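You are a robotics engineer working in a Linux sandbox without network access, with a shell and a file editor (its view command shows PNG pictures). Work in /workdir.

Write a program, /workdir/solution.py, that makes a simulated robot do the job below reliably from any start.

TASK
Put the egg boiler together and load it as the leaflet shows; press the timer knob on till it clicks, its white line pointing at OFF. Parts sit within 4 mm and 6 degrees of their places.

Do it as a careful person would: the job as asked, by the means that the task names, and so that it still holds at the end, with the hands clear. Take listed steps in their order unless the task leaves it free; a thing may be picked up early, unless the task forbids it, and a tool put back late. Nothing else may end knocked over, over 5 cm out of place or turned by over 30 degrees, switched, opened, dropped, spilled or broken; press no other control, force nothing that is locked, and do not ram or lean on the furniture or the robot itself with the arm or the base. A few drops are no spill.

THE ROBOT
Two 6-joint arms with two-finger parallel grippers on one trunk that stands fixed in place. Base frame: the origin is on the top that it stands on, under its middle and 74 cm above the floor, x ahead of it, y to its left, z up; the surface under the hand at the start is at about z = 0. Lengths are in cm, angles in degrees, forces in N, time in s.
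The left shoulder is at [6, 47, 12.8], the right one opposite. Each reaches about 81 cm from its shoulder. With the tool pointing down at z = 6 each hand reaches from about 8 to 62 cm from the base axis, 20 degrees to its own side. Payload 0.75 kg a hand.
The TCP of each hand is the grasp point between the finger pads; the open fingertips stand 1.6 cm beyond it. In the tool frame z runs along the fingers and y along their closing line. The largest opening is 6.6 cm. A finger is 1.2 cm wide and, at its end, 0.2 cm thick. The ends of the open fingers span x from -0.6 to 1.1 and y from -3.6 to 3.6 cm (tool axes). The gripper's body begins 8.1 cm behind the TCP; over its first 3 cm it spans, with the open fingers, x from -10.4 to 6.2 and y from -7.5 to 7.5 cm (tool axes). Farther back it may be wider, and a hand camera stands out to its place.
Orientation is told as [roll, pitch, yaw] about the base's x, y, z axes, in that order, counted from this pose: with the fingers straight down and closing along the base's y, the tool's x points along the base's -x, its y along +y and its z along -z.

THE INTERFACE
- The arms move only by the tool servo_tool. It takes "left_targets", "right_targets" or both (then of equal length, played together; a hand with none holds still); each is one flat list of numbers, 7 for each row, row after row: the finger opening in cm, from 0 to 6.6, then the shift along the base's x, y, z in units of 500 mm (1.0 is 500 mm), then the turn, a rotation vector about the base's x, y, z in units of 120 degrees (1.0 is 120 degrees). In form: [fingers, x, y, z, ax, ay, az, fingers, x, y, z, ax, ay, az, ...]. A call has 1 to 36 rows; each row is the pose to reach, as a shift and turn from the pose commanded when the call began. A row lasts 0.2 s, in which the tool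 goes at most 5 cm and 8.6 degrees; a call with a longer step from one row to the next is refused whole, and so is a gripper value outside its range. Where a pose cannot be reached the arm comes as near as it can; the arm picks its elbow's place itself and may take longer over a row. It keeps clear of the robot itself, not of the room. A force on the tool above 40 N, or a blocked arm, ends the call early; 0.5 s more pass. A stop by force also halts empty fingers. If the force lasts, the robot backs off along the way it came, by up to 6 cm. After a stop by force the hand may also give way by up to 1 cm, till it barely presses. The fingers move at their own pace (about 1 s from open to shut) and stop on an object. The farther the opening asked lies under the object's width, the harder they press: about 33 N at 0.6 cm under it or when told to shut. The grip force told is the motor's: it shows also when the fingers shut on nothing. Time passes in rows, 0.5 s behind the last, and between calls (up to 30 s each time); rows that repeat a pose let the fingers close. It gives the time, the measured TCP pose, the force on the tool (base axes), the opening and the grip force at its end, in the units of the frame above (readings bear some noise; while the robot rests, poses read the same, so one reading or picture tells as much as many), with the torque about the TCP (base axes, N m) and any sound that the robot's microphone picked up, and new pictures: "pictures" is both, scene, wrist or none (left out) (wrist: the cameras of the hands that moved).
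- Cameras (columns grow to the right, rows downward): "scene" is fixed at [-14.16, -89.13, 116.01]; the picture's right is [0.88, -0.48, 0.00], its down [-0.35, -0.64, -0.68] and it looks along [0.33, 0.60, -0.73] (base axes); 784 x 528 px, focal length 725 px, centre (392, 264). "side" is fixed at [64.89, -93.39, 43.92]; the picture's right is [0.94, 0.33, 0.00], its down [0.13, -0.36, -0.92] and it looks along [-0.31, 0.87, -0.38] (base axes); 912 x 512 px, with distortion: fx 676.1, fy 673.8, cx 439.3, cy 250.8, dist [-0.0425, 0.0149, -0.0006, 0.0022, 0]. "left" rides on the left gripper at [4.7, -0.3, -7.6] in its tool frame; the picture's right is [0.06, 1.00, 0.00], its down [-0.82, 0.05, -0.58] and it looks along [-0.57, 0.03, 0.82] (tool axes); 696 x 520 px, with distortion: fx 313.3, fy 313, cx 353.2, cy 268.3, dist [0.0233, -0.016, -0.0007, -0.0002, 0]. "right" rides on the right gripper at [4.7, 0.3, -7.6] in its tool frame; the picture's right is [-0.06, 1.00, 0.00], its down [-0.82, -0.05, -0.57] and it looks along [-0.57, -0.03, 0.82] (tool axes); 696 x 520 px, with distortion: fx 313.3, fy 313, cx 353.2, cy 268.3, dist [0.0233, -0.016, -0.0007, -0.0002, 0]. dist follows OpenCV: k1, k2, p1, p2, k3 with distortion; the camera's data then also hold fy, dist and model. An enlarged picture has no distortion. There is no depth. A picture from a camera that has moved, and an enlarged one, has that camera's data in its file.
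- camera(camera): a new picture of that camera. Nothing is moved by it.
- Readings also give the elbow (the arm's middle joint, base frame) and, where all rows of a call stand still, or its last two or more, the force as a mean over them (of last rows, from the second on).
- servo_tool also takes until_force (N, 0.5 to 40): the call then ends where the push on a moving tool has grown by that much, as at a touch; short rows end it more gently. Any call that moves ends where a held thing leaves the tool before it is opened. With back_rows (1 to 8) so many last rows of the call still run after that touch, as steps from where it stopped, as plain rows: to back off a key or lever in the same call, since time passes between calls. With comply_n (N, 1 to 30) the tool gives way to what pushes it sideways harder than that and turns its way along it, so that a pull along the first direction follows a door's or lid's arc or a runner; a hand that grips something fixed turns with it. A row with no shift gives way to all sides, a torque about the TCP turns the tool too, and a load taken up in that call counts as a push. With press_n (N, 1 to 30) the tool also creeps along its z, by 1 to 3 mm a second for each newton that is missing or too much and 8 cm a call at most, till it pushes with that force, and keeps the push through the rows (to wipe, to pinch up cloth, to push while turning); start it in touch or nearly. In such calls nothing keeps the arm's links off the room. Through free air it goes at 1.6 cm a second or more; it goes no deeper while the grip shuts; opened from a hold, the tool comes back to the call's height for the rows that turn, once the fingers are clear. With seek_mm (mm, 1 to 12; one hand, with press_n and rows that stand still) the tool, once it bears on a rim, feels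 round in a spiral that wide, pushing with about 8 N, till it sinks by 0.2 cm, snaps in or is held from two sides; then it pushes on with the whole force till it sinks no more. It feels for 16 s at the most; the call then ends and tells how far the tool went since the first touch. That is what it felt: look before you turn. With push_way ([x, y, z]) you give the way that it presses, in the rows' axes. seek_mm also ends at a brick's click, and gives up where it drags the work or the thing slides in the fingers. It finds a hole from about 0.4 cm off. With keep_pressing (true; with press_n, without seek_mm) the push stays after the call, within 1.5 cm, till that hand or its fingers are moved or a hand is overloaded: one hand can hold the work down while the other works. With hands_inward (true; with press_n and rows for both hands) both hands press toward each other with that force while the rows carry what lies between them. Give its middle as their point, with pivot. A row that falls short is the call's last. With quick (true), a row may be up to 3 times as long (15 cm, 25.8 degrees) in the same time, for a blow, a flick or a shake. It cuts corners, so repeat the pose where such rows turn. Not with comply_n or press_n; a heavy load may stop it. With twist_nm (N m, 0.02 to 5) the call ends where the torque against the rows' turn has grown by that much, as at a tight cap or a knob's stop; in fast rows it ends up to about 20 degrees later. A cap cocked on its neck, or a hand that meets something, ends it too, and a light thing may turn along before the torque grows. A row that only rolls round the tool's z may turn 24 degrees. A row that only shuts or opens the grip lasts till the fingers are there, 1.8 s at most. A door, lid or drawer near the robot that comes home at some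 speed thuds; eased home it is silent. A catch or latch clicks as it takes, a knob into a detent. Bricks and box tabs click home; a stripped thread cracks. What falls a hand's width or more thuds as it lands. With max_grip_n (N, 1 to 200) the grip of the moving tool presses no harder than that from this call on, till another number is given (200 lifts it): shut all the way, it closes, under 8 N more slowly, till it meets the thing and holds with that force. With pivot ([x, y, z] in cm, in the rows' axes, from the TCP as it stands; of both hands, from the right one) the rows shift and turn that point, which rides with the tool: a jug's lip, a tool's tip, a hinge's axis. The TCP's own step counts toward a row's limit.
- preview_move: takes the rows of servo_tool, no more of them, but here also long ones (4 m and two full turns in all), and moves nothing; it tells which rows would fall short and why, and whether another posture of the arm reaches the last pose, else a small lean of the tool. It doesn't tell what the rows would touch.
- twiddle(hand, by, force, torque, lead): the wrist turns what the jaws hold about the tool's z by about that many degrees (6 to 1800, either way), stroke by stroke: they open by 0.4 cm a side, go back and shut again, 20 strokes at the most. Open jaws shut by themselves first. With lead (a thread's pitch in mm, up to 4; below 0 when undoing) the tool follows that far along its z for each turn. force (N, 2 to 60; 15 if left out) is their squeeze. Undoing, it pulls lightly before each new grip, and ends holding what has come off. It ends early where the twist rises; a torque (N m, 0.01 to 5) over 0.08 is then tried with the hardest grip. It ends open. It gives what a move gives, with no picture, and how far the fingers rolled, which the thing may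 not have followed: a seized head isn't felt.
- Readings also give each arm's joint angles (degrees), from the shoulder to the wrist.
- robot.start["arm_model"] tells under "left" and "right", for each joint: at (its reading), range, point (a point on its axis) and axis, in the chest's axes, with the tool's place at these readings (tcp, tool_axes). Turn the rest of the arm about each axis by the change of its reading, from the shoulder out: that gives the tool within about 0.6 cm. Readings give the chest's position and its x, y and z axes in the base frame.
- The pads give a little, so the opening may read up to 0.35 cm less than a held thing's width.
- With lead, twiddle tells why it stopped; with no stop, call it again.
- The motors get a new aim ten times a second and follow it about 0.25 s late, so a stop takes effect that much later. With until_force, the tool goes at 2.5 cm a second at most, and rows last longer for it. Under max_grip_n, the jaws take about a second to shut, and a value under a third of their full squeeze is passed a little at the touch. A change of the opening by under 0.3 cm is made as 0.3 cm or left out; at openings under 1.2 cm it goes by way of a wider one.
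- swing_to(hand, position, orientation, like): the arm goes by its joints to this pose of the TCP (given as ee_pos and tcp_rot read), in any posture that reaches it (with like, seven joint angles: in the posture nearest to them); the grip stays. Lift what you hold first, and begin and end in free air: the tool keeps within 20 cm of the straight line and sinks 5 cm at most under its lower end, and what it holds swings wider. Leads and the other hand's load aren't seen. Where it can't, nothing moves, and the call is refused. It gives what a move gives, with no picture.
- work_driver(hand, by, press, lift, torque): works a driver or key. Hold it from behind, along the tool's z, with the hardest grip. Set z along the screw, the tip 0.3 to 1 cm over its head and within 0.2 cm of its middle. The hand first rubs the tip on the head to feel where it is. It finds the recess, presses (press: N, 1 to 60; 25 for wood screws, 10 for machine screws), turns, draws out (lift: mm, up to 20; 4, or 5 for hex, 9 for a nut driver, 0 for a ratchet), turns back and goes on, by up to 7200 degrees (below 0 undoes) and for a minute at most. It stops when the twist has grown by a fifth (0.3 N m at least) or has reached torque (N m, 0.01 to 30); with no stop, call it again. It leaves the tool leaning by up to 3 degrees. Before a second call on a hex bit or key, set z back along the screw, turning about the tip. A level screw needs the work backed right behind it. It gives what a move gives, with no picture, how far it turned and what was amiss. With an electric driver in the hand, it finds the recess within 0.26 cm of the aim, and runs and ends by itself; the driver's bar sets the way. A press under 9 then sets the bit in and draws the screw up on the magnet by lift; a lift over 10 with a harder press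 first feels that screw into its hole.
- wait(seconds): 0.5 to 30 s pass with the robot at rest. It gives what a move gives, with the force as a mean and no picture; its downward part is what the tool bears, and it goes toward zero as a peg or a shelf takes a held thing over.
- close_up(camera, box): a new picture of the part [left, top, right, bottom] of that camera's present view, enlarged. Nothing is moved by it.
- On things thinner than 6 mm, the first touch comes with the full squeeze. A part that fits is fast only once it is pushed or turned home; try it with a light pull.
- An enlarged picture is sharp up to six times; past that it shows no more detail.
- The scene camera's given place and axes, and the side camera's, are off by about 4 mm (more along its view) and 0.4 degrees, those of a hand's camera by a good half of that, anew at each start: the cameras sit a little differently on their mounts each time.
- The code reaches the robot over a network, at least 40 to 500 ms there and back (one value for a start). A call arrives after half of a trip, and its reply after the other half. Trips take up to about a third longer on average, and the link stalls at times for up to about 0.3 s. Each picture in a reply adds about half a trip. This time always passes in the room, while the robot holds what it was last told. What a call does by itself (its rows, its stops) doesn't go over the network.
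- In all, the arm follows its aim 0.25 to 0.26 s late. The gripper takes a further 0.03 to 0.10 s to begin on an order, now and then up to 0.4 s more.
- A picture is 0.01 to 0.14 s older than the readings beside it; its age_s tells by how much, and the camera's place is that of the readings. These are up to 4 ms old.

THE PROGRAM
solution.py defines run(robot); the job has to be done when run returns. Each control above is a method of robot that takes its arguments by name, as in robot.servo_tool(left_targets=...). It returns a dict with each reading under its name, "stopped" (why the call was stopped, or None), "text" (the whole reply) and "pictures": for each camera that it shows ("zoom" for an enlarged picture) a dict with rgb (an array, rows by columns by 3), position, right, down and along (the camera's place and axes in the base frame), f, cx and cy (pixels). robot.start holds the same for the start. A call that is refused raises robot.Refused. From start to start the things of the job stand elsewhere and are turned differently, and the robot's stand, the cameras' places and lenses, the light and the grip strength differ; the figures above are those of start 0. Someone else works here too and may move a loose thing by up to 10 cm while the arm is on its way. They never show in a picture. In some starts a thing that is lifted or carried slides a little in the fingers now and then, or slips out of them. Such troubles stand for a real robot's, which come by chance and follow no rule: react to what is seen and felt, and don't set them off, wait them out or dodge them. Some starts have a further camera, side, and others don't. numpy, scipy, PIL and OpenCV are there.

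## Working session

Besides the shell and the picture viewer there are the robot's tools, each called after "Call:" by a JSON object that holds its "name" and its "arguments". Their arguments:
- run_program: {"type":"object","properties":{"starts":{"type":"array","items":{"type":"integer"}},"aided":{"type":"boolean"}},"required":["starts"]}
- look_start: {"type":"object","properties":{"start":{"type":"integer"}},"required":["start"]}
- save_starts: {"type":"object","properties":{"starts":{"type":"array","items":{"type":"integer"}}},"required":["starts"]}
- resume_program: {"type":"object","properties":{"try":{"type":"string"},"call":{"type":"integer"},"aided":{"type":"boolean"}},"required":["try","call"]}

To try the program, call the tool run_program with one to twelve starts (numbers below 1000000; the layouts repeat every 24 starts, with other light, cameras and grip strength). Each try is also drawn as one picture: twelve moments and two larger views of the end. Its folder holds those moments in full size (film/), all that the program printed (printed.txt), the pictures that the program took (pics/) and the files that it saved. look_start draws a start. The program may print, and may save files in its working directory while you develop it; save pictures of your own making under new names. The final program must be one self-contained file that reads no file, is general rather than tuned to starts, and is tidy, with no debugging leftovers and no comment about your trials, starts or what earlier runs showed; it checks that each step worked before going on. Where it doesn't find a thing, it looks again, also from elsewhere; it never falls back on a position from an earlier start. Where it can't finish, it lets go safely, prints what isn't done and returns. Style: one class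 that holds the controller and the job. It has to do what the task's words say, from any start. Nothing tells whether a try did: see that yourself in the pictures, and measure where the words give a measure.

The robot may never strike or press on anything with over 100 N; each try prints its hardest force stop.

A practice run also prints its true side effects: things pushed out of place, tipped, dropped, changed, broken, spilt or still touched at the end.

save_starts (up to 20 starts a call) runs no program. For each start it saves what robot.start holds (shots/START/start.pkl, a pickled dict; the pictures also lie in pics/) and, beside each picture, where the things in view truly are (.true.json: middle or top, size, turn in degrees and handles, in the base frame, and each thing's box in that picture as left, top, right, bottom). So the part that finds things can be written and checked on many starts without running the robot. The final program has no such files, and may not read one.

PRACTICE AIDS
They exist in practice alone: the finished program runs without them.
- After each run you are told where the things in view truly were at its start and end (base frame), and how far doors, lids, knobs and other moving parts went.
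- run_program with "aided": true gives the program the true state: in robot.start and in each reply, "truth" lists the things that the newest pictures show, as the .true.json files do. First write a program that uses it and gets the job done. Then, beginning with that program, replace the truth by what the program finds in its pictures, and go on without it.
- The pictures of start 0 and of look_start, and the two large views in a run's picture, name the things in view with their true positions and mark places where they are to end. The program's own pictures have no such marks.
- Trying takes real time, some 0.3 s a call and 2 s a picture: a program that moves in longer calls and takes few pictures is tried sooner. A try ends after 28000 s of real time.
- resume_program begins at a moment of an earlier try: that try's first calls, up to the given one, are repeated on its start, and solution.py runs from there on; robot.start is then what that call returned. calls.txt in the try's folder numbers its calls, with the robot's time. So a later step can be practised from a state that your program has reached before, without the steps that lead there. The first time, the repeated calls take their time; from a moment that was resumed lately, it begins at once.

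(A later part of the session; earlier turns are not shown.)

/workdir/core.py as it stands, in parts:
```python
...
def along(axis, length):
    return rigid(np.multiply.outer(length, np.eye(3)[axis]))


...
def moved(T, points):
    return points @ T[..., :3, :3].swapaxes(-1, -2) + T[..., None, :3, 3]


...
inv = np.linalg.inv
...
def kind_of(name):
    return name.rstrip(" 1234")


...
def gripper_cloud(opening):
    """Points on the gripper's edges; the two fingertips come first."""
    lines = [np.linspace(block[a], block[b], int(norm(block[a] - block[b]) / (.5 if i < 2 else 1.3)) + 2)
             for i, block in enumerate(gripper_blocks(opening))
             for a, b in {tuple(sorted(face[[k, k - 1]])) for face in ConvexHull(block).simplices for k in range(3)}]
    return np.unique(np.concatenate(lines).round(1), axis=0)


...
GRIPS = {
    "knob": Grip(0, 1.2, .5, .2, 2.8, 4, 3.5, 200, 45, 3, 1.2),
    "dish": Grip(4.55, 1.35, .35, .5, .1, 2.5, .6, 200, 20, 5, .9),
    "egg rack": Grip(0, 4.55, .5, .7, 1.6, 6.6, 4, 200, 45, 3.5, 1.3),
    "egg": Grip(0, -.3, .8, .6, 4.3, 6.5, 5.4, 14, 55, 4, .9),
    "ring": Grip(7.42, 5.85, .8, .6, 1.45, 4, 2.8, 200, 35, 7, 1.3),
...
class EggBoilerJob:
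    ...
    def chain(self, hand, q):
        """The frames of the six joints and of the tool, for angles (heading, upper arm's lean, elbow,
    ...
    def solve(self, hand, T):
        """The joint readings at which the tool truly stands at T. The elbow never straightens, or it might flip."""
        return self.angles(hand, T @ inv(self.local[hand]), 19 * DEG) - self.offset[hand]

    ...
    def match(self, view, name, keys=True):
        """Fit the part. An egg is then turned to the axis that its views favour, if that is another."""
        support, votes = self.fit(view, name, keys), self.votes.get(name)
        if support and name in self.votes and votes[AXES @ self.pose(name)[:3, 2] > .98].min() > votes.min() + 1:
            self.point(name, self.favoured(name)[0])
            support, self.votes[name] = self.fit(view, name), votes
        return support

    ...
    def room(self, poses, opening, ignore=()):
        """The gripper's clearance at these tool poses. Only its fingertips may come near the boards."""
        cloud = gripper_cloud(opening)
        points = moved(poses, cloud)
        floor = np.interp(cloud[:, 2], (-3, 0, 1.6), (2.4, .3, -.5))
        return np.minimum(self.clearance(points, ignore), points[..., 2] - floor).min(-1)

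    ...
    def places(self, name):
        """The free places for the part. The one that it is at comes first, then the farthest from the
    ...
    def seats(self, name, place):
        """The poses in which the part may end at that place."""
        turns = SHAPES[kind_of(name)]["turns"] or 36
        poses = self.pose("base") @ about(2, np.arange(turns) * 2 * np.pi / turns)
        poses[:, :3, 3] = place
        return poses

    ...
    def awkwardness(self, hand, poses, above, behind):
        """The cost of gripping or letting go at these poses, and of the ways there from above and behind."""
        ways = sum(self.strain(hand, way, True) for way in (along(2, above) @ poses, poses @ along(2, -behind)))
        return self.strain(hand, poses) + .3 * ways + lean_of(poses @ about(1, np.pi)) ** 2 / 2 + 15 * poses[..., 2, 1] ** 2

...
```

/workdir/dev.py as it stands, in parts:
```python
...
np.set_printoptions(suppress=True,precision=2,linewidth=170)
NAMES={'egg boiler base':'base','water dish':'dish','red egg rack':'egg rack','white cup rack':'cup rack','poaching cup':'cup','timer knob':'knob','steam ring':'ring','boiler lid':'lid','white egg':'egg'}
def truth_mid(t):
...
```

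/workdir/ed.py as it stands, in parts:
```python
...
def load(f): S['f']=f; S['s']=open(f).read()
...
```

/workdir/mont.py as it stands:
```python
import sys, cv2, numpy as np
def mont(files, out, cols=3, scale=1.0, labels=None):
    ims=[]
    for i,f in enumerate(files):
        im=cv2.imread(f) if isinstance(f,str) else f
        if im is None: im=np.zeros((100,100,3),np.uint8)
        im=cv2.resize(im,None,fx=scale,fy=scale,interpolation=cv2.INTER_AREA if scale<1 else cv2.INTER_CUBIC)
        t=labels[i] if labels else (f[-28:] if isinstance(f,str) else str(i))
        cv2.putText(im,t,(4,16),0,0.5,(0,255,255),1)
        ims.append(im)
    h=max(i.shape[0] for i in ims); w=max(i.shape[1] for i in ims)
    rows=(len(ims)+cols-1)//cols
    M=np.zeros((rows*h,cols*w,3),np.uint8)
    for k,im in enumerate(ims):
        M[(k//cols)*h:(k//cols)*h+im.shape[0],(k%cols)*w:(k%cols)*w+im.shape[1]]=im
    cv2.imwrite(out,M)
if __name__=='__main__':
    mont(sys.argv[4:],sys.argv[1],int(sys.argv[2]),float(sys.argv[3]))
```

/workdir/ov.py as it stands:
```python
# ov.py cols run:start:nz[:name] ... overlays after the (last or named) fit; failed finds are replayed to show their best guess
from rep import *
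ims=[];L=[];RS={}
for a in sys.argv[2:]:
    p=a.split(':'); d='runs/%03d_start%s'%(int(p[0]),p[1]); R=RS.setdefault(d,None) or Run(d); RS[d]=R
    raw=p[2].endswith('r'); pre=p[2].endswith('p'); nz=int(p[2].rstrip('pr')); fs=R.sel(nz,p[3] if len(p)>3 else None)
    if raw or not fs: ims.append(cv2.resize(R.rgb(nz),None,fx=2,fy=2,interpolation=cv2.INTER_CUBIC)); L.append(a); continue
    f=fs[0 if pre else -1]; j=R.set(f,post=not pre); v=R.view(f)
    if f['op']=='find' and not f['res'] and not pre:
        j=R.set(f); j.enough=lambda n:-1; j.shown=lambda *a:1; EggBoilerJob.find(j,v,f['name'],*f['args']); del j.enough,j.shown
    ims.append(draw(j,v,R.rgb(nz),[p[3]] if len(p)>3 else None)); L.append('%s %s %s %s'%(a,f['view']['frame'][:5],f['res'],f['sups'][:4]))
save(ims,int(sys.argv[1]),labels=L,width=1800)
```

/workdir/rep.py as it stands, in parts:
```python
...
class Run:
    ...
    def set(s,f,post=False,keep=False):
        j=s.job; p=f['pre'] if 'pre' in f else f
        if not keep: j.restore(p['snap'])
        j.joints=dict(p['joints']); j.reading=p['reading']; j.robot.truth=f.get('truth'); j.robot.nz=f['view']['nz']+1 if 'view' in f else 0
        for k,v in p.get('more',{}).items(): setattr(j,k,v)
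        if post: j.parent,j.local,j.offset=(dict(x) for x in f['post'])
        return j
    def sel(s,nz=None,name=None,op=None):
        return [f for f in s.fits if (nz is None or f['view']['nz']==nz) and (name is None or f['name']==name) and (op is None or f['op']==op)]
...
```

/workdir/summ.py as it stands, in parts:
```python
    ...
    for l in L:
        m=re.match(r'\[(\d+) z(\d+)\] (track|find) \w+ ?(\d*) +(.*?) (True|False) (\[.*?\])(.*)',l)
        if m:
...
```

```bash
cd /workdir && OMP_NUM_THREADS=1 python3 ov.py 2 22:17:89r 22:17:91r 22:17:90r 22:17:91 && grep -E "ROUTE egg|MOVE egg|DONE egg" runs/022_start17/printed.txt | cut -c1-170; cat rep.py | head -60
```

```text
[139 z62] MOVE egg rack
[139 z62] ROUTE egg rack left z [ 0.11 -0.13 -0.99] y [0.77 0.64 0.  ]  [28.99 19.17  3.38]
[168 z73] DONE egg rack in base [-0.03 -0.01  7.08] turn [-0.07 -0.35 89.66] misfit 0.22 TRUE [-0.02 -0.01  9.6 ] tilt 0 yaw -180.0
[168 z73] MOVE egg 3
[168 z73] ROUTE egg 3 left z [-0.13  0.17 -0.98] y [0.79 0.61 0.  ] stop [14.91 35.2   2.36]
[198 z84] MOVE egg 3
[198 z84] ROUTE egg 3 left z [ 0.07 -0.42 -0.9 ] y [ 0.99  0.16 -0.  ]  [36.33  2.82  9.05]
[226 z95] MOVE egg 3
[226 z95] ROUTE egg 3 left z [ 0.13 -0.81 -0.57] y [-0.99 -0.16  0.  ]  [36.41  2.75  9.02]
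[258 z106] MOVE egg 1
[258 z106] ROUTE egg 1 left z [ 0.11 -0.1  -0.99] y [ 0.69  0.72 -0.  ]  [31.72 33.42  4.17]
[283 z117] MOVE egg 4
[283 z117] ROUTE egg 4 left z [ 0.05 -0.08 -1.  ] y [ 0.81  0.58 -0.  ]  [17.37 28.69  3.04]
[303 z124] MOVE egg 4
[303 z124] ROUTE egg 4 left z [ 0.09 -0.01 -1.  ] y [0.09 1.   0.  ]  [17.3  28.85  3.03]
[327 z131] MOVE egg 4
[327 z131] ROUTE egg 4 left z [-0. -0. -1.] y [ 0.97 -0.23 -0.  ]  [17.3  28.77  3.02]
[357 z142] MOVE egg 2
[357 z142] ROUTE egg 2 left z [ 0. -0. -1.] y [0.23 0.97 0.  ]  [31.73 40.28  4.2 ]
[385 z153] DONE egg 1 in base [-3.21 -3.19  9.18] turn [-0.4  -0.34] misfit 0.16 TRUE [-3.16 -3.11  9.1 ] tilt 0 yaw -150.0
[385 z153] DONE egg 2 in base [-3.23  3.08  9.21] turn [-0.44  0.  ] misfit 0.13 TRUE [-3.12  3.14  9.2 ] tilt 1 yaw 151.0
[385 z153] DONE egg 3 in base [ 3.03 -3.13  9.22] turn [-1.64  2.11] misfit 0.45 TRUE [ 2.98 -3.06  9.2 ] tilt 2 yaw -121.0
[385 z153] DONE egg 4 in base [3.04 3.09 9.29] turn [0.55 0.01] misfit 0.14 TRUE [3.03 3.09 9.2 ] tilt 1 yaw -130.0
"""offline replay / overlay helpers"""
import sys, glob, pickle, json, os
sys.path.insert(0,'/workdir')
from core import *
import dev, core
from PIL import Image
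from mont import mont
class Fake:
    class Refused(Exception): pass
    def __init__(s,start): s.start=start; s.calls=[]; s.nz=0; s.truth=start.get('truth')
def rundir(r):
    return r if os.path.isdir(str(r)) else glob.glob('/workdir/runs/%03d_*'%int(r))[0]
class Run:
    def __init__(s,r,cls=None):
        s.dir=rundir(r); s.d=pickle.load(open(s.dir+'/rec.pkl','rb')); s.fits=s.d['fits']; s.calls=s.d['calls']
        s.zooms=sorted(glob.glob(s.dir+'/pics/*zoom.png'),key=lambda p:int(os.path.basename(p).split('_')[0]))
        s.job=(cls or dev.Dev)(Fake(s.d['start'])); s.job.keep=False
    def rgb(s,nz): return np.array(Image.open(s.zooms[nz]).convert('RGB'))
    def view(s,f):
        v=dict(f['view']); v['image']=cv2.GaussianBlur(s.rgb(v['nz']).astype(np.float32),(0,0),1); return v
    def set(s,f,post=False,keep=False):
        j=s.job; p=f['pre'] if 'pre' in f else f
        if not keep: j.restore(p['snap'])
        j.joints=dict(p['joints']); j.reading=p['reading']; j.robot.truth=f.get('truth'); j.robot.nz=f['view']['nz']+1 if 'view' in f else 0
        for k,v in p.get('more',{}).items(): setattr(j,k,v)
        if post: j.parent,j.local,j.offset=(dict(x) for x in f['post'])
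        return j
    def sel(s,nz=None,name=None,op=None):
        return [f for f in s.fits if (nz is None or f['view']['nz']==nz) and (name is None or f['name']==name) and (op is None or f['op']==op)]
def draw(job,view,rgb,names=None,k=2,edges=None,grip=False):
    im=cv2.resize(rgb,None,fx=k,fy=k,interpolation=cv2.INTER_CUBIC)
    def dots(px,c):
        for p in px: cv2.circle(im,tuple(((p+.5)*k*16-8).astype(int)),14,c,-1,cv2.LINE_AA,4)
    for n in (job.known() if names is None else names):
        if n not in job.local: continue
        e=job.outline(view,n,job.pose(n))
        if e.shape[1]: dots(job.project(view,moved(job.pose(n),e[0]))[0],(0,255,255) if n!='base' else (255,0,255))
    for pts in edges or []: dots(job.project(view,pts)[0],(255,255,0))
    if grip:
        h=view['frame'].split()[0]
        for b in gripper_blocks(job.reading[h+'_gripper_width'])[:4]:
            px=job.project(view,moved(job.pose(h),b))[0]; H=px[ConvexHull(px).vertices]
            cv2.polylines(im,[((H+.5)*k).astype(np.int32)],True,(255,128,0),1)
    return im
def save(ims,cols=2,out='/workdir/view/a.png',labels=None,width=1600):
    h=max(i.shape[0] for i in ims); w=max(i.shape[1] for i in ims); rows=-(-len(ims)//cols)
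    M=np.zeros((rows*h,cols*w,3),np.uint8)
    for i,im in enumerate(ims):
        M[i//cols*h:i//cols*h+im.shape[0],i%cols*w:i%cols*w+im.shape[1]]=im
    s=min(1,width/M.shape[1]); M=cv2.resize(M,None,fx=s,fy=s,interpolation=cv2.INTER_AREA)
    for i,l in enumerate(labels or []): cv2.putText(M,str(l),(int(i%cols*w*s)+4,int(i//cols*h*s)+16),0,.55,(255,255,0),1,cv2.LINE_AA)
    Image.fromarray(M).save(out)
if __name__=='__main__':
    # rep.py RUN cols nz nz ... : overlays of the state after the last fit on each zoom
    R=Run(sys.argv[1]); ims=[]; L=[]
    for nz in sys.argv[3:]:
        pre=nz.endswith('p'); nz=int(nz.rstrip('p')); fs=R.sel(nz)
        if not fs: ims.append(cv2.resize(R.rgb(nz),None,fx=2,fy=2)); L.append('z%d'%nz); continue
        f=fs[0 if pre else -1]; j=R.set(f,post=not pre); ims.append(draw(j,R.view(f),R.rgb(nz))); L.append('z%d %s %s'%(nz,f['view']['frame'][:5],[(g['name'],g['res']) for g in fs][:4]))
    save(ims,int(sys.argv[2]),labels=L)
```

View /workdir/view/a.png

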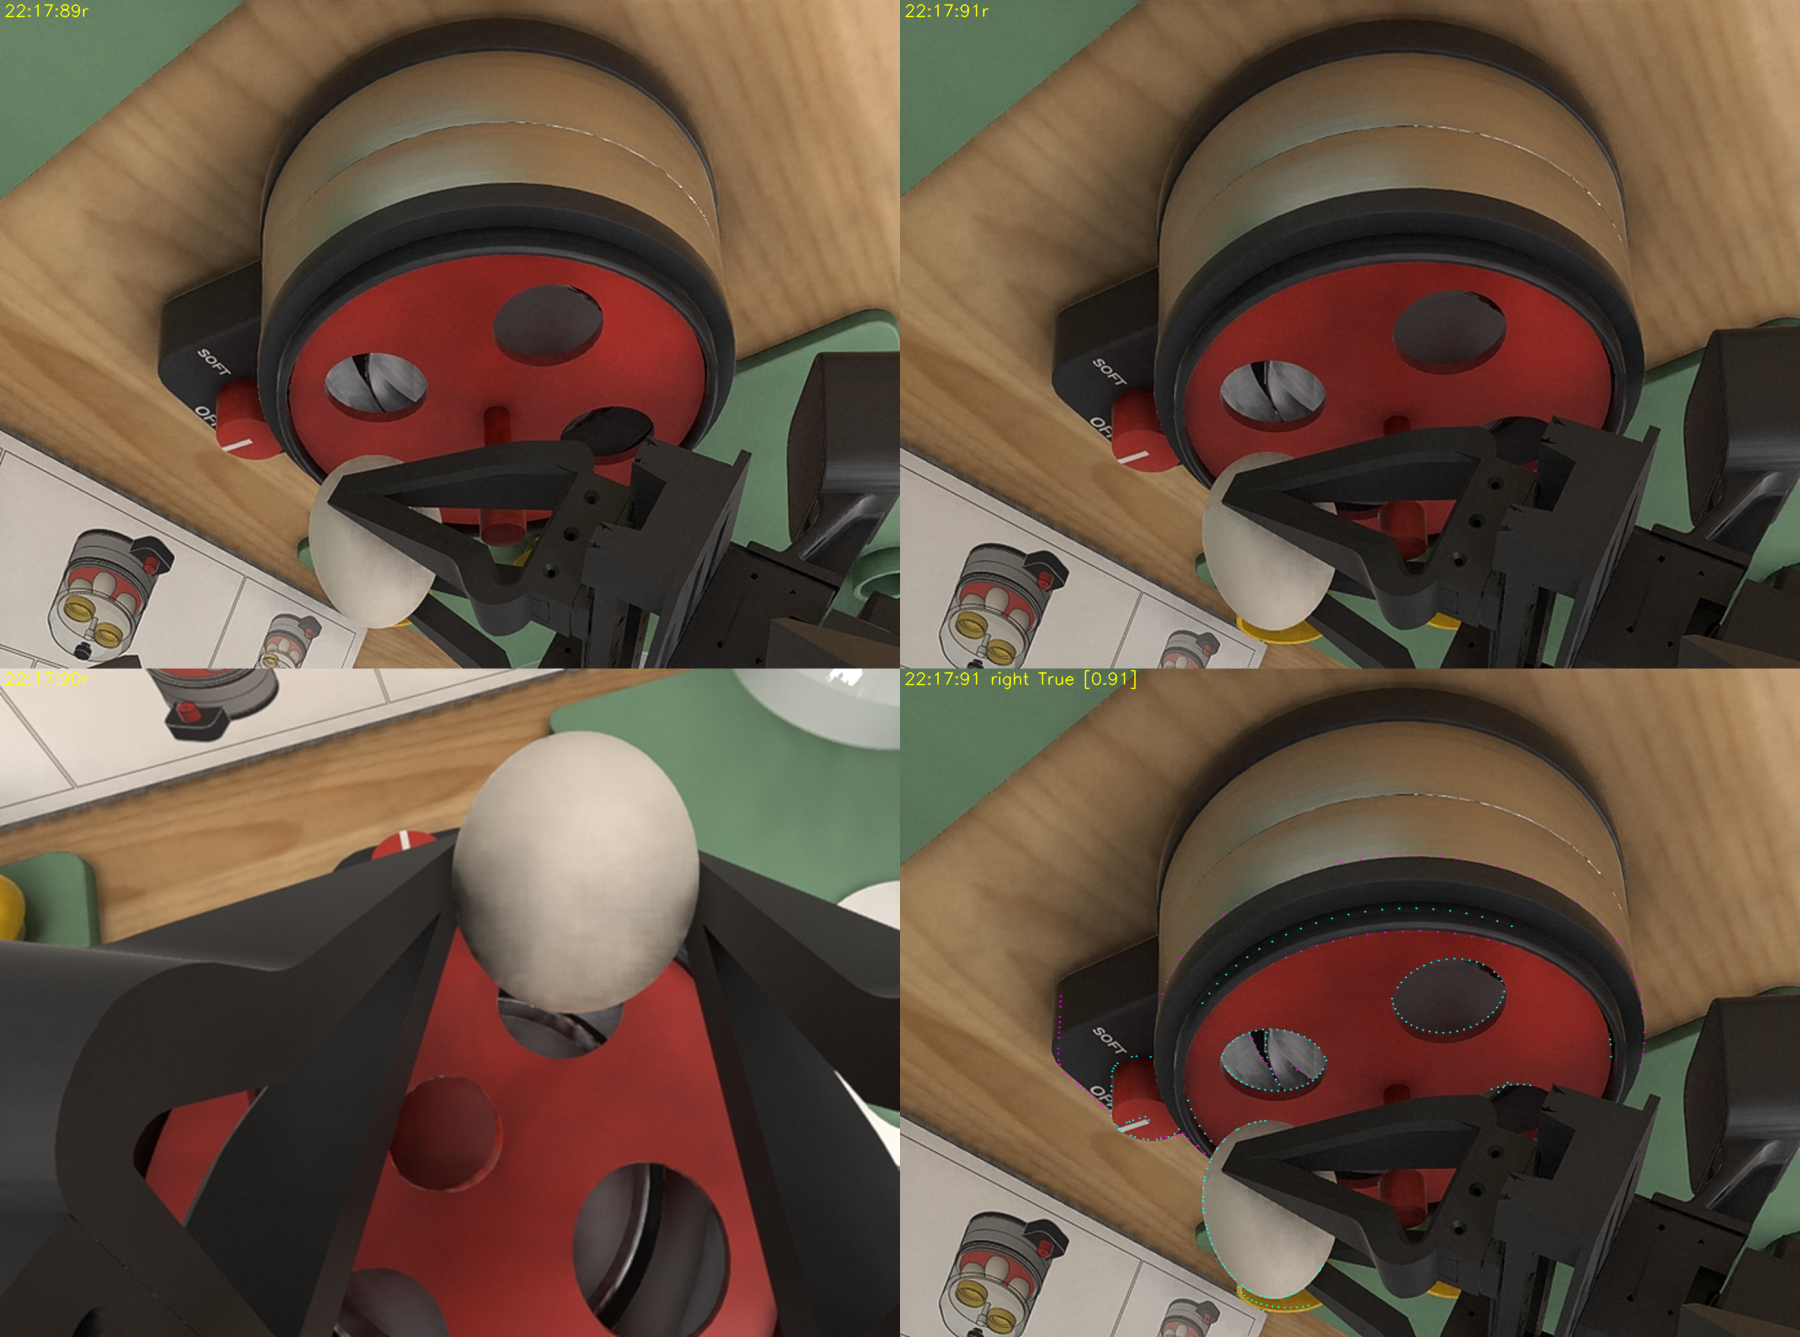

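```bash
cd /workdir && cat > /tmp/c.py <<'E'
import re,glob,sys
from rep import *
for d in sorted(glob.glob('runs/%03d_*'%int(sys.argv[1]))):
    L=open(d+'/printed.txt').read().split('\n'); R=None
    for i,l in enumerate(L):
        m=re.match(r'Trying again: the (.*) cannot be brought',l)
        if not m: continue
        R=R or Run(d); name=m[1]
        nz=int(re.search(r' z(\d+)\]',L[i-1])[1]); f=R.sel(nz,name)[-1]; j=R.set(f,post=True); hand=j.parent[name]
        rt=[x for x in L[:i] if 'ROUTE' in x][-1]
        print(d[-8:],name,hand,re.sub(r'.*ROUTE','',rt),'|',L[i-1].split('|')[0].split('hand:')[-1])
        if 'stop' in rt: continue
        grip=GRIPS[kind_of(name)]; goals=j.seats(name,j.places(name)[0]); P=goals@inv(j.local[name]); a=j.awkwardness(hand,P,grip.above,4)
        for k in np.argsort(a)[:40]:
            if not np.isfinite(a[k]): break
            T=P[k]; pts=moved(j.chain(hand,j.solve(hand,T))[-1],gripper_cloud(6.6))-j.shoulder[hand]*(1,1,0)
            g=(j.room(T,grip.width,[name]),j.room(T@along(2,[0,-2,-5]),grip.go,[name]).min())
            if min(g)>-.4: print('    awk %.1f'%a[k],'gaps',np.array(g),'q',np.degrees(j.solve(hand,T)).round())
        else: pass
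        if not np.isfinite(a).any():
            q=j.solve(hand,P); room=np.minimum(q-j.limits[:,0],j.limits[:,1]-q).min(1); k=room.argmax(); print('    no reach',np.degrees(q[k]).round(1))
E
OMP_NUM_THREADS=1 PYTHONPATH=/workdir python3 /tmp/c.py 22 | awk '/^    awk/{n++; if(n>3) next} !/^    awk/{n=0} {print}'
```

```text
Traceback (most recent call last):
  File "/tmp/c.py", line 2, in <module>
    from rep import *
  File "/workdir/rep.py", line 4, in <module>
    from core import *
  File "/workdir/core.py", line 12, in <module>
    import cv2
ModuleNotFoundError: No module named 'cv2'
```

```bash
cd /workdir && echo $PYTHONPATH; cp /tmp/c.py c_.py && OMP_NUM_THREADS=1 python3 c_.py 22 | awk '/^    awk/{n++; if(n>3) next} !/^    awk/{n=0} {print}'; cat ed.py
```

```text
2_start0 egg 2 left  egg 2 left z [ 0.04 -0.01 -1.  ] y [0.28 0.96 0.  ]  [31.88 40.66  4.34] |  shift [-0.21  0.03 -0.3 ] turn [ 1.48 -0.23  0.13] 
    awk 0.0 gaps [-0.1 -0.1] q [-56.  49.  49.   2.  80.   0.]
    awk 0.0 gaps [-0.1 -0.1] q [-56.  49.  48.   2.  81. -10.]
    awk 0.0 gaps [-0.1  -0.12] q [-56.  49.  49.   2.  80.  10.]
2_start0 egg 2 left  egg 2 left z [ 0.04 -0.09 -1.  ] y [ 0.93  0.38 -0.  ]  [31.74 40.61  4.32] |  shift [-0.01  0.03 -0.29] turn [ 1.76  0.13 -0.44] 
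    awk 0.0 gaps [-0.1  -0.12] q [-56.  49.  48.   2.  80.   2.]
    awk 0.0 gaps [-0.1  -0.12] q [-56.  49.  48.   3.  81.  -8.]
    awk 0.0 gaps [-0.1  -0.25] q [-56.  49.  49.   2.  80.  12.]
2_start0 cup 1 left  cup 1 left z [ 0.15 -0.09 -0.98] y [0.5  0.87 0.  ]  [43.73 21.35  2.32] |  shift [-0.06  0.02 -0.34] turn [ 0.28 -0.25 -0.07] 
    awk 0.0 gaps [-0.12 -0.12] q [-53.  43.  47.   2.  80.  -2.]
    awk 0.0 gaps [-0.12 -0.12] q [-52.  43.  47.  -0.  80.   9.]
    awk 0.0 gaps [-0.12 -0.12] q [-53.  44.  47.   3.  80. -13.]
2_start1 dish right  dish right z [ 0.  0. -1.] y [-0.34  0.94  0.  ]  [ 28.06 -35.07   1.57] |  shift [-0.03 -0.11 -0.21] turn [-0.13 -0.22 -1.05] 
    awk 0.1 gaps [ 0.12 -0.1 ] q [52. 54. 46. -1. 82. 61.]
    awk 0.1 gaps [ 0.12 -0.1 ] q [53. 53. 47. -1. 81. 72.]
    awk 0.2 gaps [ 0.12 -0.1 ] q [52. 56. 43. -1. 83. 51.]
2_start1 dish right  dish right z [-0.02 -0.   -1.  ] y [-0.64  0.77  0.01]  [ 28.12 -34.96   1.69] |  shift [-0.07  0.09 -0.2 ] turn [-0.32 -0.64  1.72] 
    awk 0.1 gaps [ 0.1 -0.1] q [ 57.  54.  46.  -2.  81. -66.]
    awk 0.1 gaps [ 0.1 -0.1] q [ 57.  53.  48.  -2.  80. -77.]
    awk 0.1 gaps [ 0.1 -0.1] q [ 58.  55.  44.  -2.  82. -55.]
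2_start1 egg 2 left  egg 2 left z [ 0.21 -0.02 -0.98] y [ 0.11  0.99 -0.  ]  [31.61 40.99  4.17] |  shift [-0.26 -0.01 -0.31] turn [-1.81 -0.98  0.36] 
    awk 0.0 gaps [-0.12 -0.35] q [-49.  50.  48.  -3.  70.  -2.]
    awk 0.0 gaps [-0.2  -0.25] q [-50.  50.  48.  -1.  71. -13.]
    awk 0.1 gaps [-0.12 -0.15] q [-47.  51.  45.  -9.  74.  31.]
2_start1 egg 2 left  egg 2 left z [-0.14 -0.16 -0.98] y [-0.75  0.66 -0.  ]  [31.59 40.91  4.22] |  shift [-0.05  0.02 -0.3 ] turn [2.07 0.25 0.29] 
    awk 0.4 gaps [-0.2  -0.21] q [-54.  52.  44.   9.  75. 117.]
    awk 0.5 gaps [-0.15 -0.17] q [ -46.   52.   44.  -13.   75. -131.]
    awk 0.5 gaps [-0.15 -0.17] q [ -46.   50.   47.  -12.   72. -142.]
_start13 egg 2 left  egg 2 left z [-0.19 -0.56 -0.81] y [-0.95  0.33  0.  ]  [28.84 49.73  2.59] |  shift [-0.69  0.01 -0.67] turn [ -1.06 -25.67   0.52] 
    awk 0.2 gaps [-0.2 -0.2] q [-54.  55.  41.  -1.  64.   2.]
    awk 0.2 gaps [-0.2 -0.2] q [-55.  55.  40.   2.  65. -10.]
    awk 0.2 gaps [-0.2 -0.2] q [-53.  55.  40.  -5.  65.  14.]
_start13 egg 3 left  egg 3 left z [ 0.02 -0.04 -1.  ] y [0.82 0.57 0.  ]  [36.55  4.43  9.19] |  shift [-0.06  0.01 -0.21] turn [ 0.05 -0.14 -0.35] 
    awk 0.8 gaps [-0.03 -0.15] q [-60.  49.  48.  12.  81.   7.]
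    awk 0.8 gaps [-0.03 -0.15] q [-60.  47.  51.  13.  78.  16.]
    awk 0.8 gaps [-0.03 -0.15] q [-60.  45.  55.  12.  74.  26.]
_start17 dish right  dish right z [-0. -0. -1.] y [-0.17  0.98 -0.  ]  [ 27.03 -38.17   1.58] |  shift [ 0.   -0.11 -0.21] turn [ 0.08 -0.49 -0.64] 
    awk 0.0 gaps [ 0.12 -0.1 ] q [57. 51. 50. -2. 76. 10.]
    awk 0.0 gaps [ 0.12 -0.1 ] q [57. 53. 47. -2. 78.  0.]
    awk 0.0 gaps [ 0.12 -0.1 ] q [57. 49. 54. -2. 75. 20.]
_start17 egg 4 left  egg 4 left z [ 0.05 -0.08 -1.  ] y [ 0.81  0.58 -0.  ]  [17.37 28.69  3.04] |  shift [-0.17  0.   -0.3 ] turn [-0.08 -0.11 -0.08] 
    awk 0.0 gaps [-0.38 -0.28] q [-56.  48.  50.   2.  76.  -9.]
    awk 0.0 gaps [-0.1 -0.1] q [-55.  48.  50.  -2.  77.  33.]
    awk 0.1 gaps [-0.1 -0.1] q [-55.  49.  49.  -3.  77.  44.]
_start17 egg 4 left  egg 4 left z [ 0.09 -0.01 -1.  ] y [0.09 1.   0.  ]  [17.3  28.85  3.03] |  shift [-0.17  0.07 -0.1 ] turn [ 5.31 -0.22 -0.37] 
    awk 0.2 gaps [-0.3 -0.3] q [-57.  47.  52.   5.  75.  20.]
    awk 0.2 gaps [-0.25 -0.3 ] q [-57.  46.  53.   4.  74.  31.]
    awk 0.2 gaps [-0.1  -0.15] q [-56.  46.  54.   2.  73.  41.]
_start23 knob left  knob left z [ 0.15  0.11 -0.98] y [ 0.65 -0.76  0.01]  [18.03 -2.18  0.84] |  shift [ 0.08  0.01 -0.  ] turn [-0.11  0.24  0.01] 
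    no reach [-50.   68.2  21.1   3.9  83.3 126.8]
2_start6 egg 4 left  egg 4 left z [ 0. -0. -1.] y [ 0.61  0.79 -0.  ]  [38.4   7.33  9.15] |  shift [-0.03 -0.01 -0.41] turn [ 0.3   0.53 -0.12] 
    awk 0.0 gaps [-0.17 -0.2 ] q [-49.  47.  52.  -3.  82.  -1.]
    awk 0.0 gaps [-0.17 -0.2 ] q [-49.  46.  53.  -3.  81. -10.]
    awk 0.1 gaps [-0.17 -0.2 ] q [-49.  46.  54.  -3.  81. -20.]
2_start7 dish right  dish right z [ 0.14  0.23 -0.96] y [-0.87  0.5  -0.  ]  [ 26.96 -31.57   1.78] |  shift [-0.12  0.11 -0.17] turn [ 0.23 -0.42  0.77] 
    awk 1.6 gaps [ 0.12 -0.12] q [ 55.  62.  31.  10.  73. -41.]
    awk 1.8 gaps [ 0.12 -0.12] q [ 54.  63.  31.  12.  76. -52.]
    awk 1.8 gaps [ 0.12 -0.12] q [ 56.  63.  30.   8.  72. -29.]
"""tiny edit helpers: from ed import *; load('core.py'); rep(a,b); swap(start,end,new); store()"""
S={}
def load(f): S['f']=f; S['s']=open(f).read()
def rep(a,b,n=1):
    assert S['s'].count(a)==n,(a,S['s'].count(a)); S['s']=S['s'].replace(a,b)
def swap(start,end,new):
    s=S['s']; assert s.count(start)==1,(start,s.count(start)); i=s.index(start); k=s.index(end,i); S['s']=s[:i]+new+s[k:]
def store(): open(S['f'],'w').write(S['s'])
```

```bash
cd /workdir && cat > fin.py <<'E'
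# fin.py RUN: true final offsets (base frame) per kind from the DONE lines
import re,glob,sys,numpy as np
NOM={'knob':[(10.83,0)],'egg':[(a,b) for a in(3.1,-3.1) for b in(3.1,-3.1)],'cup':[(0,4.1),(0,-4.1)]}
for d in sorted(glob.glob('runs/%03d_*'%int(sys.argv[1]))):
    o=[]
    for l in open(d+'/printed.txt'):
        m=re.search(r'DONE (.*?) in base \[(.*?)\].*misfit (\S+) TRUE \[(.*?)\] tilt (\S+) yaw (\S+)',l)
        if m:
            k=m[1].rstrip(' 1234'); t=np.array(m[4].split(),float); e=min(np.hypot(*(t[:2]-n)) for n in NOM.get(k,[(0,0)]))
            y='' if k not in('knob','egg rack','cup rack') else '/%+d'%((float(m[6])+45)%90-45)
            o.append('%s %02d%s%s'%(k.replace('egg rack','ER').replace('cup rack','CR')[:2],e*100,y,'t'+m[5] if float(m[5])>1 else ''))
    print(d[9:].ljust(8),' '.join(o))
E
python3 fin.py 22;  awk '/INSTALL cup rack/,/INSTALL lid/' runs/022_start10/printed.txt | grep -E "in hand|placed|ROUTE|glide \(0.12|track.*cup rack" | cut -c1-200 | head -50
```

```text
start0   kn 14/-1 di 11 ER 20/+0 eg 25 eg 28 eg 18 eg 14 ri 11 CR 25/+1 cu 30 cu 27 li 20
start1   kn 02/+0 di 00 ER 14/+0 eg 10 eg 19t2 eg 00 eg 22 ri 00 CR 10/+0 cu 14 cu 10 li 22
start10  kn 04/+2 di 04 ER 18/-1 eg 10t3 eg 10t2 eg 14 eg 00 ri 10 CR 20/-1 cu 44 cu 28 li 10
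start11  kn 02/+1 di 00 ER 10/+0 eg 14 eg 14 eg 00t2 eg 10 ri 00 CR 14/+0 cu 10 cu 22 li 20
start13  kn 12/+1 di 10 ER 10/+0 eg 07 eg 11 eg 24 eg 26 ri 10 CR 10/-1 cu 03 cu 16 li 21
start17  kn 07/-2 di 12 ER 02/+0 eg 06 eg 04 eg 12t2 eg 07 ri 08 CR 20/+0 cu 08 cu 18 li 12
start2   kn 11/+0 di 11 ER 20/+0 eg 16 eg 18 eg 14 eg 20 ri 11 CR 16/+0 cu 23 cu 21 li 07
start23  kn 12/-1 di 15 ER 09/-2 eg 08t2 eg 22 eg 18 eg 20t2 ri 10 CR 13/+0 cu 09 cu 15 li 09
start4   kn 02/+0 di 00 ER 14/-1 eg 14 eg 14t3 eg 10 eg 10 ri 00 CR 10/+0 cu 10 cu 00 li 14
start6   kn 12/-1 di 21 ER 26/+0 eg 03 eg 07 eg 04 eg 15t3 ri 07 CR 19/+1 cu 27 cu 29 li 24
start7   kn 13/+1 di 12 ER 11/+0 eg 13 eg 08t2 eg 18 eg 18 ri 11 CR 11/+0 cu 14 cu 17 li 21
start9   kn 06/+2 di 12 ER 12/-1 eg 11t3 eg 14 eg 13 eg 13 ri 03 CR 12/+0 cu 23 cu 24 li 17
[407 z157] ROUTE cup rack right z [ 0.25  0.29 -0.92] y [-0.77  0.64 -0.  ]  [ 28.78 -20.16   3.3 ]
[410 z158] track right158 cup rack True [0.84] err [0.35 0.2  0.15] tilt 0.2/0 yaw -0.0
[416 z159] track right159 cup rack True [0.83] err [0.34 0.21 0.11] tilt 0.2/0 yaw 0.0
[420 z160] track right160 cup rack True [0.88] err [0.31 0.15 0.04] tilt 0.2/0 yaw -0.0
[420 z160]   in hand: shift [-0.08 -0.03 -0.09] turn [ 0.26 -0.51  0.62] | cup rack in base [13.15 18.56  3.91] turn [  -0.19   -0.45 -179.94]
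[422 z161] track left 161 cup rack True [0.6] err [0.39 0.31 0.01] tilt 1.1/1 yaw 0.9
[423 z162] track right162 cup rack True [0.8] err [0.4  0.31 0.01] tilt 1.1/1 yaw -0.1
[423 z162]   in hand: shift [-0.1  -0.   -0.08] turn [ 0.4  -0.24  0.48] | cup rack in base [ 0.03 -0.27 15.84] turn [ -0.29  -1.52 179.97] TRUE [ 0.  -0.3 18.1] tilt 1 yaw 0.0
[425 z163] track left 163 cup rack True [0.64] err [0.32 0.31 0.08] tilt 0.6/1 yaw 0.9
[426 z164] track right164 cup rack True [0.83] err [0.32 0.4  0.07] tilt 0.6/1 yaw 0.9
[426 z164]   in hand: shift [-0.09 -0.01 -0.08] turn [ 0.38 -0.27  0.43] | cup rack in base [-0.09 -0.1  15.01] turn [   0.61    0.32 -179.97] TRUE [-0.2  0.  17.2] tilt 1 yaw -1.0
[429 z165] track left 165 cup rack True [0.76] err [0.28 0.32 0.08] tilt 0.1/0 yaw 0.5
[430 z166] track right166 cup rack True [0.91] err [0.33 0.26 0.02] tilt 0.3/0 yaw 0.4
[430 z166]   in hand: shift [-0.1  -0.02 -0.07] turn [ 0.46 -0.08  0.51] | cup rack in base [-0.12  0.04 13.05] turn [  0.2   -0.3  179.48] TRUE [-0.2  0.  15.3] tilt 0 yaw -1.0
[430 z166] glide (0.12, 4, 0.6) [0.09] left [-0.06  0.03 -0.05] [0.23 0.15 0.39] F [4.2, 2.8, 5.0]
[434 z167] track left 167 cup rack True [0.73] err [0.35 0.27 0.01] tilt 0.1/0 yaw 0.6
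[435 z168] track right168 cup rack True [0.88] err [ 0.36  0.22 -0.01] tilt 0.2/0 yaw 0.6
[435 z168]   placed: cup rack in base [-0.15  0.07 13.02] turn [ -0.05   0.19 179.72] misfit 0.28 TRUE [-0.2  0.  15.3] tilt 0 yaw -1.0
[435 z168] ROUTE cup 2 left z [ 0.32 -0.38 -0.87] y [0.77 0.64 0.01]  [50.05 15.99  2.43]
[448 z171]   in hand: shift [-0.08  0.   -0.  ] turn [-0.07 -0.35 -0.04] | cup 2 in base [ -8.3  -17.39   3.7 ] turn [ 0.53 -0.79]
[450 z172] track left 172 cup rack True [0.84] err [ 0.38  0.24 -0.02] tilt 0.1/0 yaw 0.6
[451 z173] track right173 cup rack True [0.9] err [ 0.38  0.24 -0.02] tilt 0.2/0 yaw 0.3
[451 z173]   in hand: shift [-0.08 -0.   -0.01] turn [-0.17 -0.29  0.16] | cup 2 in base [ 0.03  4.07 15.42] turn [0.34 0.73] TRUE [ 0.1  4.1 16.8] tilt 1 yaw -11.0
[453 z174] track left 174 cup rack True [0.86] err [ 0.36  0.25 -0.02] tilt 0.2/0 yaw 0.2
[454 z175]   in hand: shift [-0.07  0.   -0.01] turn [-0.24 -0.41  0.03] | cup 2 in base [-0.28  4.21 14.32] turn [ 0.21 -0.04] TRUE [-0.3  4.2 15.7] tilt 1 yaw -11.0
[458 z177]   in hand: shift [-0.08 -0.   -0.  ] turn [-0.35 -0.23 -0.26] | cup 2 in base [-0.04  4.14 12.2 ] turn [ 0.07 -0.13] TRUE [ 0.   4.1 13.6] tilt 1 yaw -12.0
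[458 z177] glide (0.12, 4, 0.6) [0.06] left [ 0.    0.02 -0.08] [ 0.13  0.06 -0.26] F [12.9, -19.1, 2.8]
[462 z178] track left 178 cup rack True [0.94] err [ 0.33  0.31 -0.02] tilt 0.2/0 yaw 0.1
[463 z179] track right179 cup rack True [0.72] err [ 0.37  0.28 -0.02] tilt 0.2/0 yaw 0.0
[463 z179]   placed: cup 2 in base [-0.09  4.14 12.16] turn [0.59 0.25] misfit 0.16 TRUE [ 0.   4.1 13.6] tilt 0 yaw -11.0
[463 z179] ROUTE cup 1 left z [ 0.25 -0.14 -0.96] y [0.5  0.87 0.  ]  [43.53 21.55  2.45]
[476 z182]   in hand: shift [ 0.08 -0.01 -0.03] turn [-0.35  0.34 -0.01] | cup 1 in base [ -1.45 -22.65   3.87] turn [ 0.24 -0.  ]
[478 z183] track left 183 cup rack True [0.84] err [ 0.32  0.28 -0.02] tilt 0.2/0 yaw 0.2
[479 z184] track right184 cup rack True [0.49] err [ 0.33  0.28 -0.02] tilt 0.1/0 yaw 0.1
[479 z184]   in hand: shift [ 0.09 -0.01 -0.02] turn [-0.6   0.07 -0.  ] | cup 1 in base [-0.07 -3.9  15.46] turn [ 0.2  -0.04] TRUE [-0.2 -3.9 16.8] tilt 1 yaw -31.0
[481 z185] track left 185 cup rack False [0.0, 0.0] err [ 0.32  0.29 -0.02] tilt 0.1/0 yaw 0.1
[482 z186] track right186 cup rack True [0.58] err [ 0.35  0.3  -0.02] tilt 0.1/0 yaw -0.0
[482 z186]   in hand: shift [ 0.08 -0.01 -0.03] turn [-0.5   0.2   0.14] | cup 1 in base [-0.14 -3.96 14.16] turn [-0.25  0.2 ] TRUE [-0.2 -4.  15.5] tilt 1 yaw -31.0
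[488 z188]   in hand: shift [ 0.08 -0.01 -0.03] turn [-0.46  0.48  0.12] | cup 1 in base [-0.19 -3.97 12.29] turn [-0.14  0.12] TRUE [-0.3 -4.  13.6] tilt 0 yaw -30.0
[491 z188] glide (0.12, 4, 0.6) [0.17 0.16 0.17 0.07] left [-0.01  0.01 -0.1 ] [ 0.16  0.12 -0.27] F [-7.4, 9.6, -0.2]
[496 z190]   placed: cup 1 in base [-0.34 -4.39 12.21] turn [0.42 0.67] misfit 0.50 TRUE [-0.4 -4.3 13.6] tilt 0 yaw -27.0
[496 z190]   placed: cup 2 in base [ 0.15  3.94 12.16] turn [ 0.67 -0.52] misfit 0.14 TRUE [ 0.2  3.9 13.6] tilt 0 yaw -13.0
```

```bash
cd /workdir && cat > c_.py <<'E'
import pickle,sys,glob,numpy as np
from core import *
np.set_printoptions(suppress=True,precision=2,linewidth=170)
r=pickle.load(open('runs/022_start10/rec.pkl','rb')); C=r['calls']
for j in range(483,495):
    k,kw,d=C[j]
    if k!='servo_tool': print(j+1,k); continue
    h='left' if 'left_targets' in kw else 'right'
    R=np.array(kw[h+'_targets']).reshape(-1,7)
    print(j+1,h,d[h+'_ee_pos'],d[h+'_tcp_rot'],d[h+'_force'],d[h+'_gripper_width'],'cmd',R[-1,1:4]*50,R[0,1:4]*50,len(R))
E
python3 c_.py; grep -E "^\[(48[4-9]|49[0-6]) " runs/022_start10/printed.txt | grep -v FOLLOW | cut -c1-180;  OMP_NUM_THREADS=1 python3 ov.py 2 22:10:187 22:10:188 22:10:189 22:10:190
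```

```text
484 left [41.9, 2.1, 16.74] [1.0, -17.5, -60.3] [-2.7, 5.7, -0.8] 5.44 cmd [-0.28 -0.58 -0.92] [-0.28 -0.58 -0.92] 2
485 left [41.71, 1.91, 16.74] [0.9, -17.5, -60.2] [-11.1, 13.1, -4.8] 5.44 cmd [-0.22 -0.29 -0.03] [-0.22 -0.29 -0.03] 2
486 left [41.69, 1.66, 15.5] [0.6, -17.6, -60.1] [2.8, -1.1, 3.9] 5.44 cmd [-0.11  0.03 -1.79] [-0.09  0.12 -0.65] 6
487 close_up
488 close_up
489 left [41.64, 1.68, 15.45] [0.7, -18.2, -60.7] [9.8, -12.2, 3.3] 5.44 cmd [0.32 0.51 0.95] [0.32 0.51 0.95] 2
490 left [41.66, 1.67, 15.45] [0.7, -18.3, -60.7] [5.7, -5.7, 7.6] 5.44 cmd [ 0.25 -0.11 -0.94] [ 0.25 -0.11 -0.94] 2
491 left [41.67, 1.79, 15.45] [0.7, -18.0, -60.1] [-7.4, 9.6, -0.2] 5.44 cmd [-0.02  0.11 -0.11] [-0.02  0.11 -0.11] 2
492 left [41.69, 1.86, 15.45] [0.6, -17.7, -60.0] [-2.3, 2.3, -0.8] 6.59 cmd [0. 0. 0.] [0. 0. 0.] 3
493 left [40.98, 3.01, 18.48] [0.5, -16.8, -59.8] [-0.7, 0.1, -5.6] 6.59 cmd [-0.65  1.28  5.21] [-0.13  0.15  1.81] 7
494 left [35.66, 6.35, 31.21] [1.2, -26.0, -53.4] [9.9, -12.4, 7.9] 6.59 cmd [-6.07  3.41 11.54] [-1.04  0.05  0.74] 8
495 close_up
[485 z186] glide (0.1, 5, 0.6) [0.41 0.29 0.36 0.1 ] left [-0.02 -0.09 -0.03] [-0.12  0.15 -0.09] F [-11.1, 13.1, -4.8]
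[486 z186] glide (0, 1, 0.6) [0.8] left [-0.01  0.16 -0.08] [ 0.1  -0.03 -0.16] F [2.8, -1.1, 3.9]
[487 z187] track left 187 base True [0.71] err [ 0.41  0.29 -0.03] tilt 0.2/0 yaw -0.1
[487 z187] track left 187 cup 1 True [0.89] err [0.34 0.27 0.04] tilt 0.3/1
[488 z188] track right188 base True [0.69] err [ 0.41  0.29 -0.03] tilt 0.2/0 yaw -0.1
[488 z188]   in hand: shift [ 0.08 -0.01 -0.03] turn [-0.46  0.48  0.12] | cup 1 in base [-0.19 -3.97 12.29] turn [-0.14  0.12] TRUE [-0.3 -4.  13.6] tilt 0 yaw -30.0
[491 z188] glide (0.12, 4, 0.6) [0.17 0.16 0.17 0.07] left [-0.01  0.01 -0.1 ] [ 0.16  0.12 -0.27] F [-7.4, 9.6, -0.2]
[492 z188] fingers (6.6,) 6.59 0.0
[493 z188] glide (1, 2) [2.58 0.52] left [ 0.18 -0.08  0.79] [-0.73 -0.53 -0.05] F [-0.7, 0.1, -5.6]
[494 z188] travel left [36.01  6.7  30.59] q [-55.  25.  49.   2.  81.  -1.] miss [ 0.02 -0.12 -0.49] 2.6s cpu 0.0
[495 z189] track left 189 base True [0.79] err [ 0.41  0.29 -0.03] tilt 0.2/0 yaw -0.1
[495 z189] track left 189 cup 1 True [0.92] err [ 0.43  0.31 -0.2 ] tilt 0.8/0
[495 z189] track left 189 cup 2 True [0.93] err [ 0.5   0.22 -0.09] tilt 1.2/0
[496 z190] track right190 base True [0.71] err [ 0.41  0.28 -0.03] tilt 0.2/0 yaw -0.1
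[496 z190] track right190 cup 1 True [0.85] err [ 0.39  0.36 -0.05] tilt 0.3/0
[496 z190] track right190 cup 2 True [0.76] err [ 0.46  0.27 -0.07] tilt 0.8/0
[496 z190]   placed: cup 1 in base [-0.34 -4.39 12.21] turn [0.42 0.67] misfit 0.50 TRUE [-0.4 -4.3 13.6] tilt 0 yaw -27.0
[496 z190]   placed: cup 2 in base [ 0.15  3.94 12.16] turn [ 0.67 -0.52] misfit 0.14 TRUE [ 0.2  3.9 13.6] tilt 0 yaw -13.0
[496 z190] DONE cup 1 in base [-0.34 -4.39 12.21] turn [0.42 0.67] misfit 0.50 TRUE [-0.4 -4.3 13.6] tilt 0 yaw -27.0
[496 z190] DONE cup 2 in base [ 0.15  3.94 12.16] turn [ 0.67 -0.52] misfit 0.14 TRUE [ 0.2  3.9 13.6] tilt 0 yaw -13.0
[496 z190] INSTALL lid call 496 clock 953.7
[496 z190] MOVE lid
[496 z190] ROUTE lid right z [ 0.42  0.08 -0.9 ] y [-0.17  0.98  0.01]  [ 54.17 -34.5    4.97]
```

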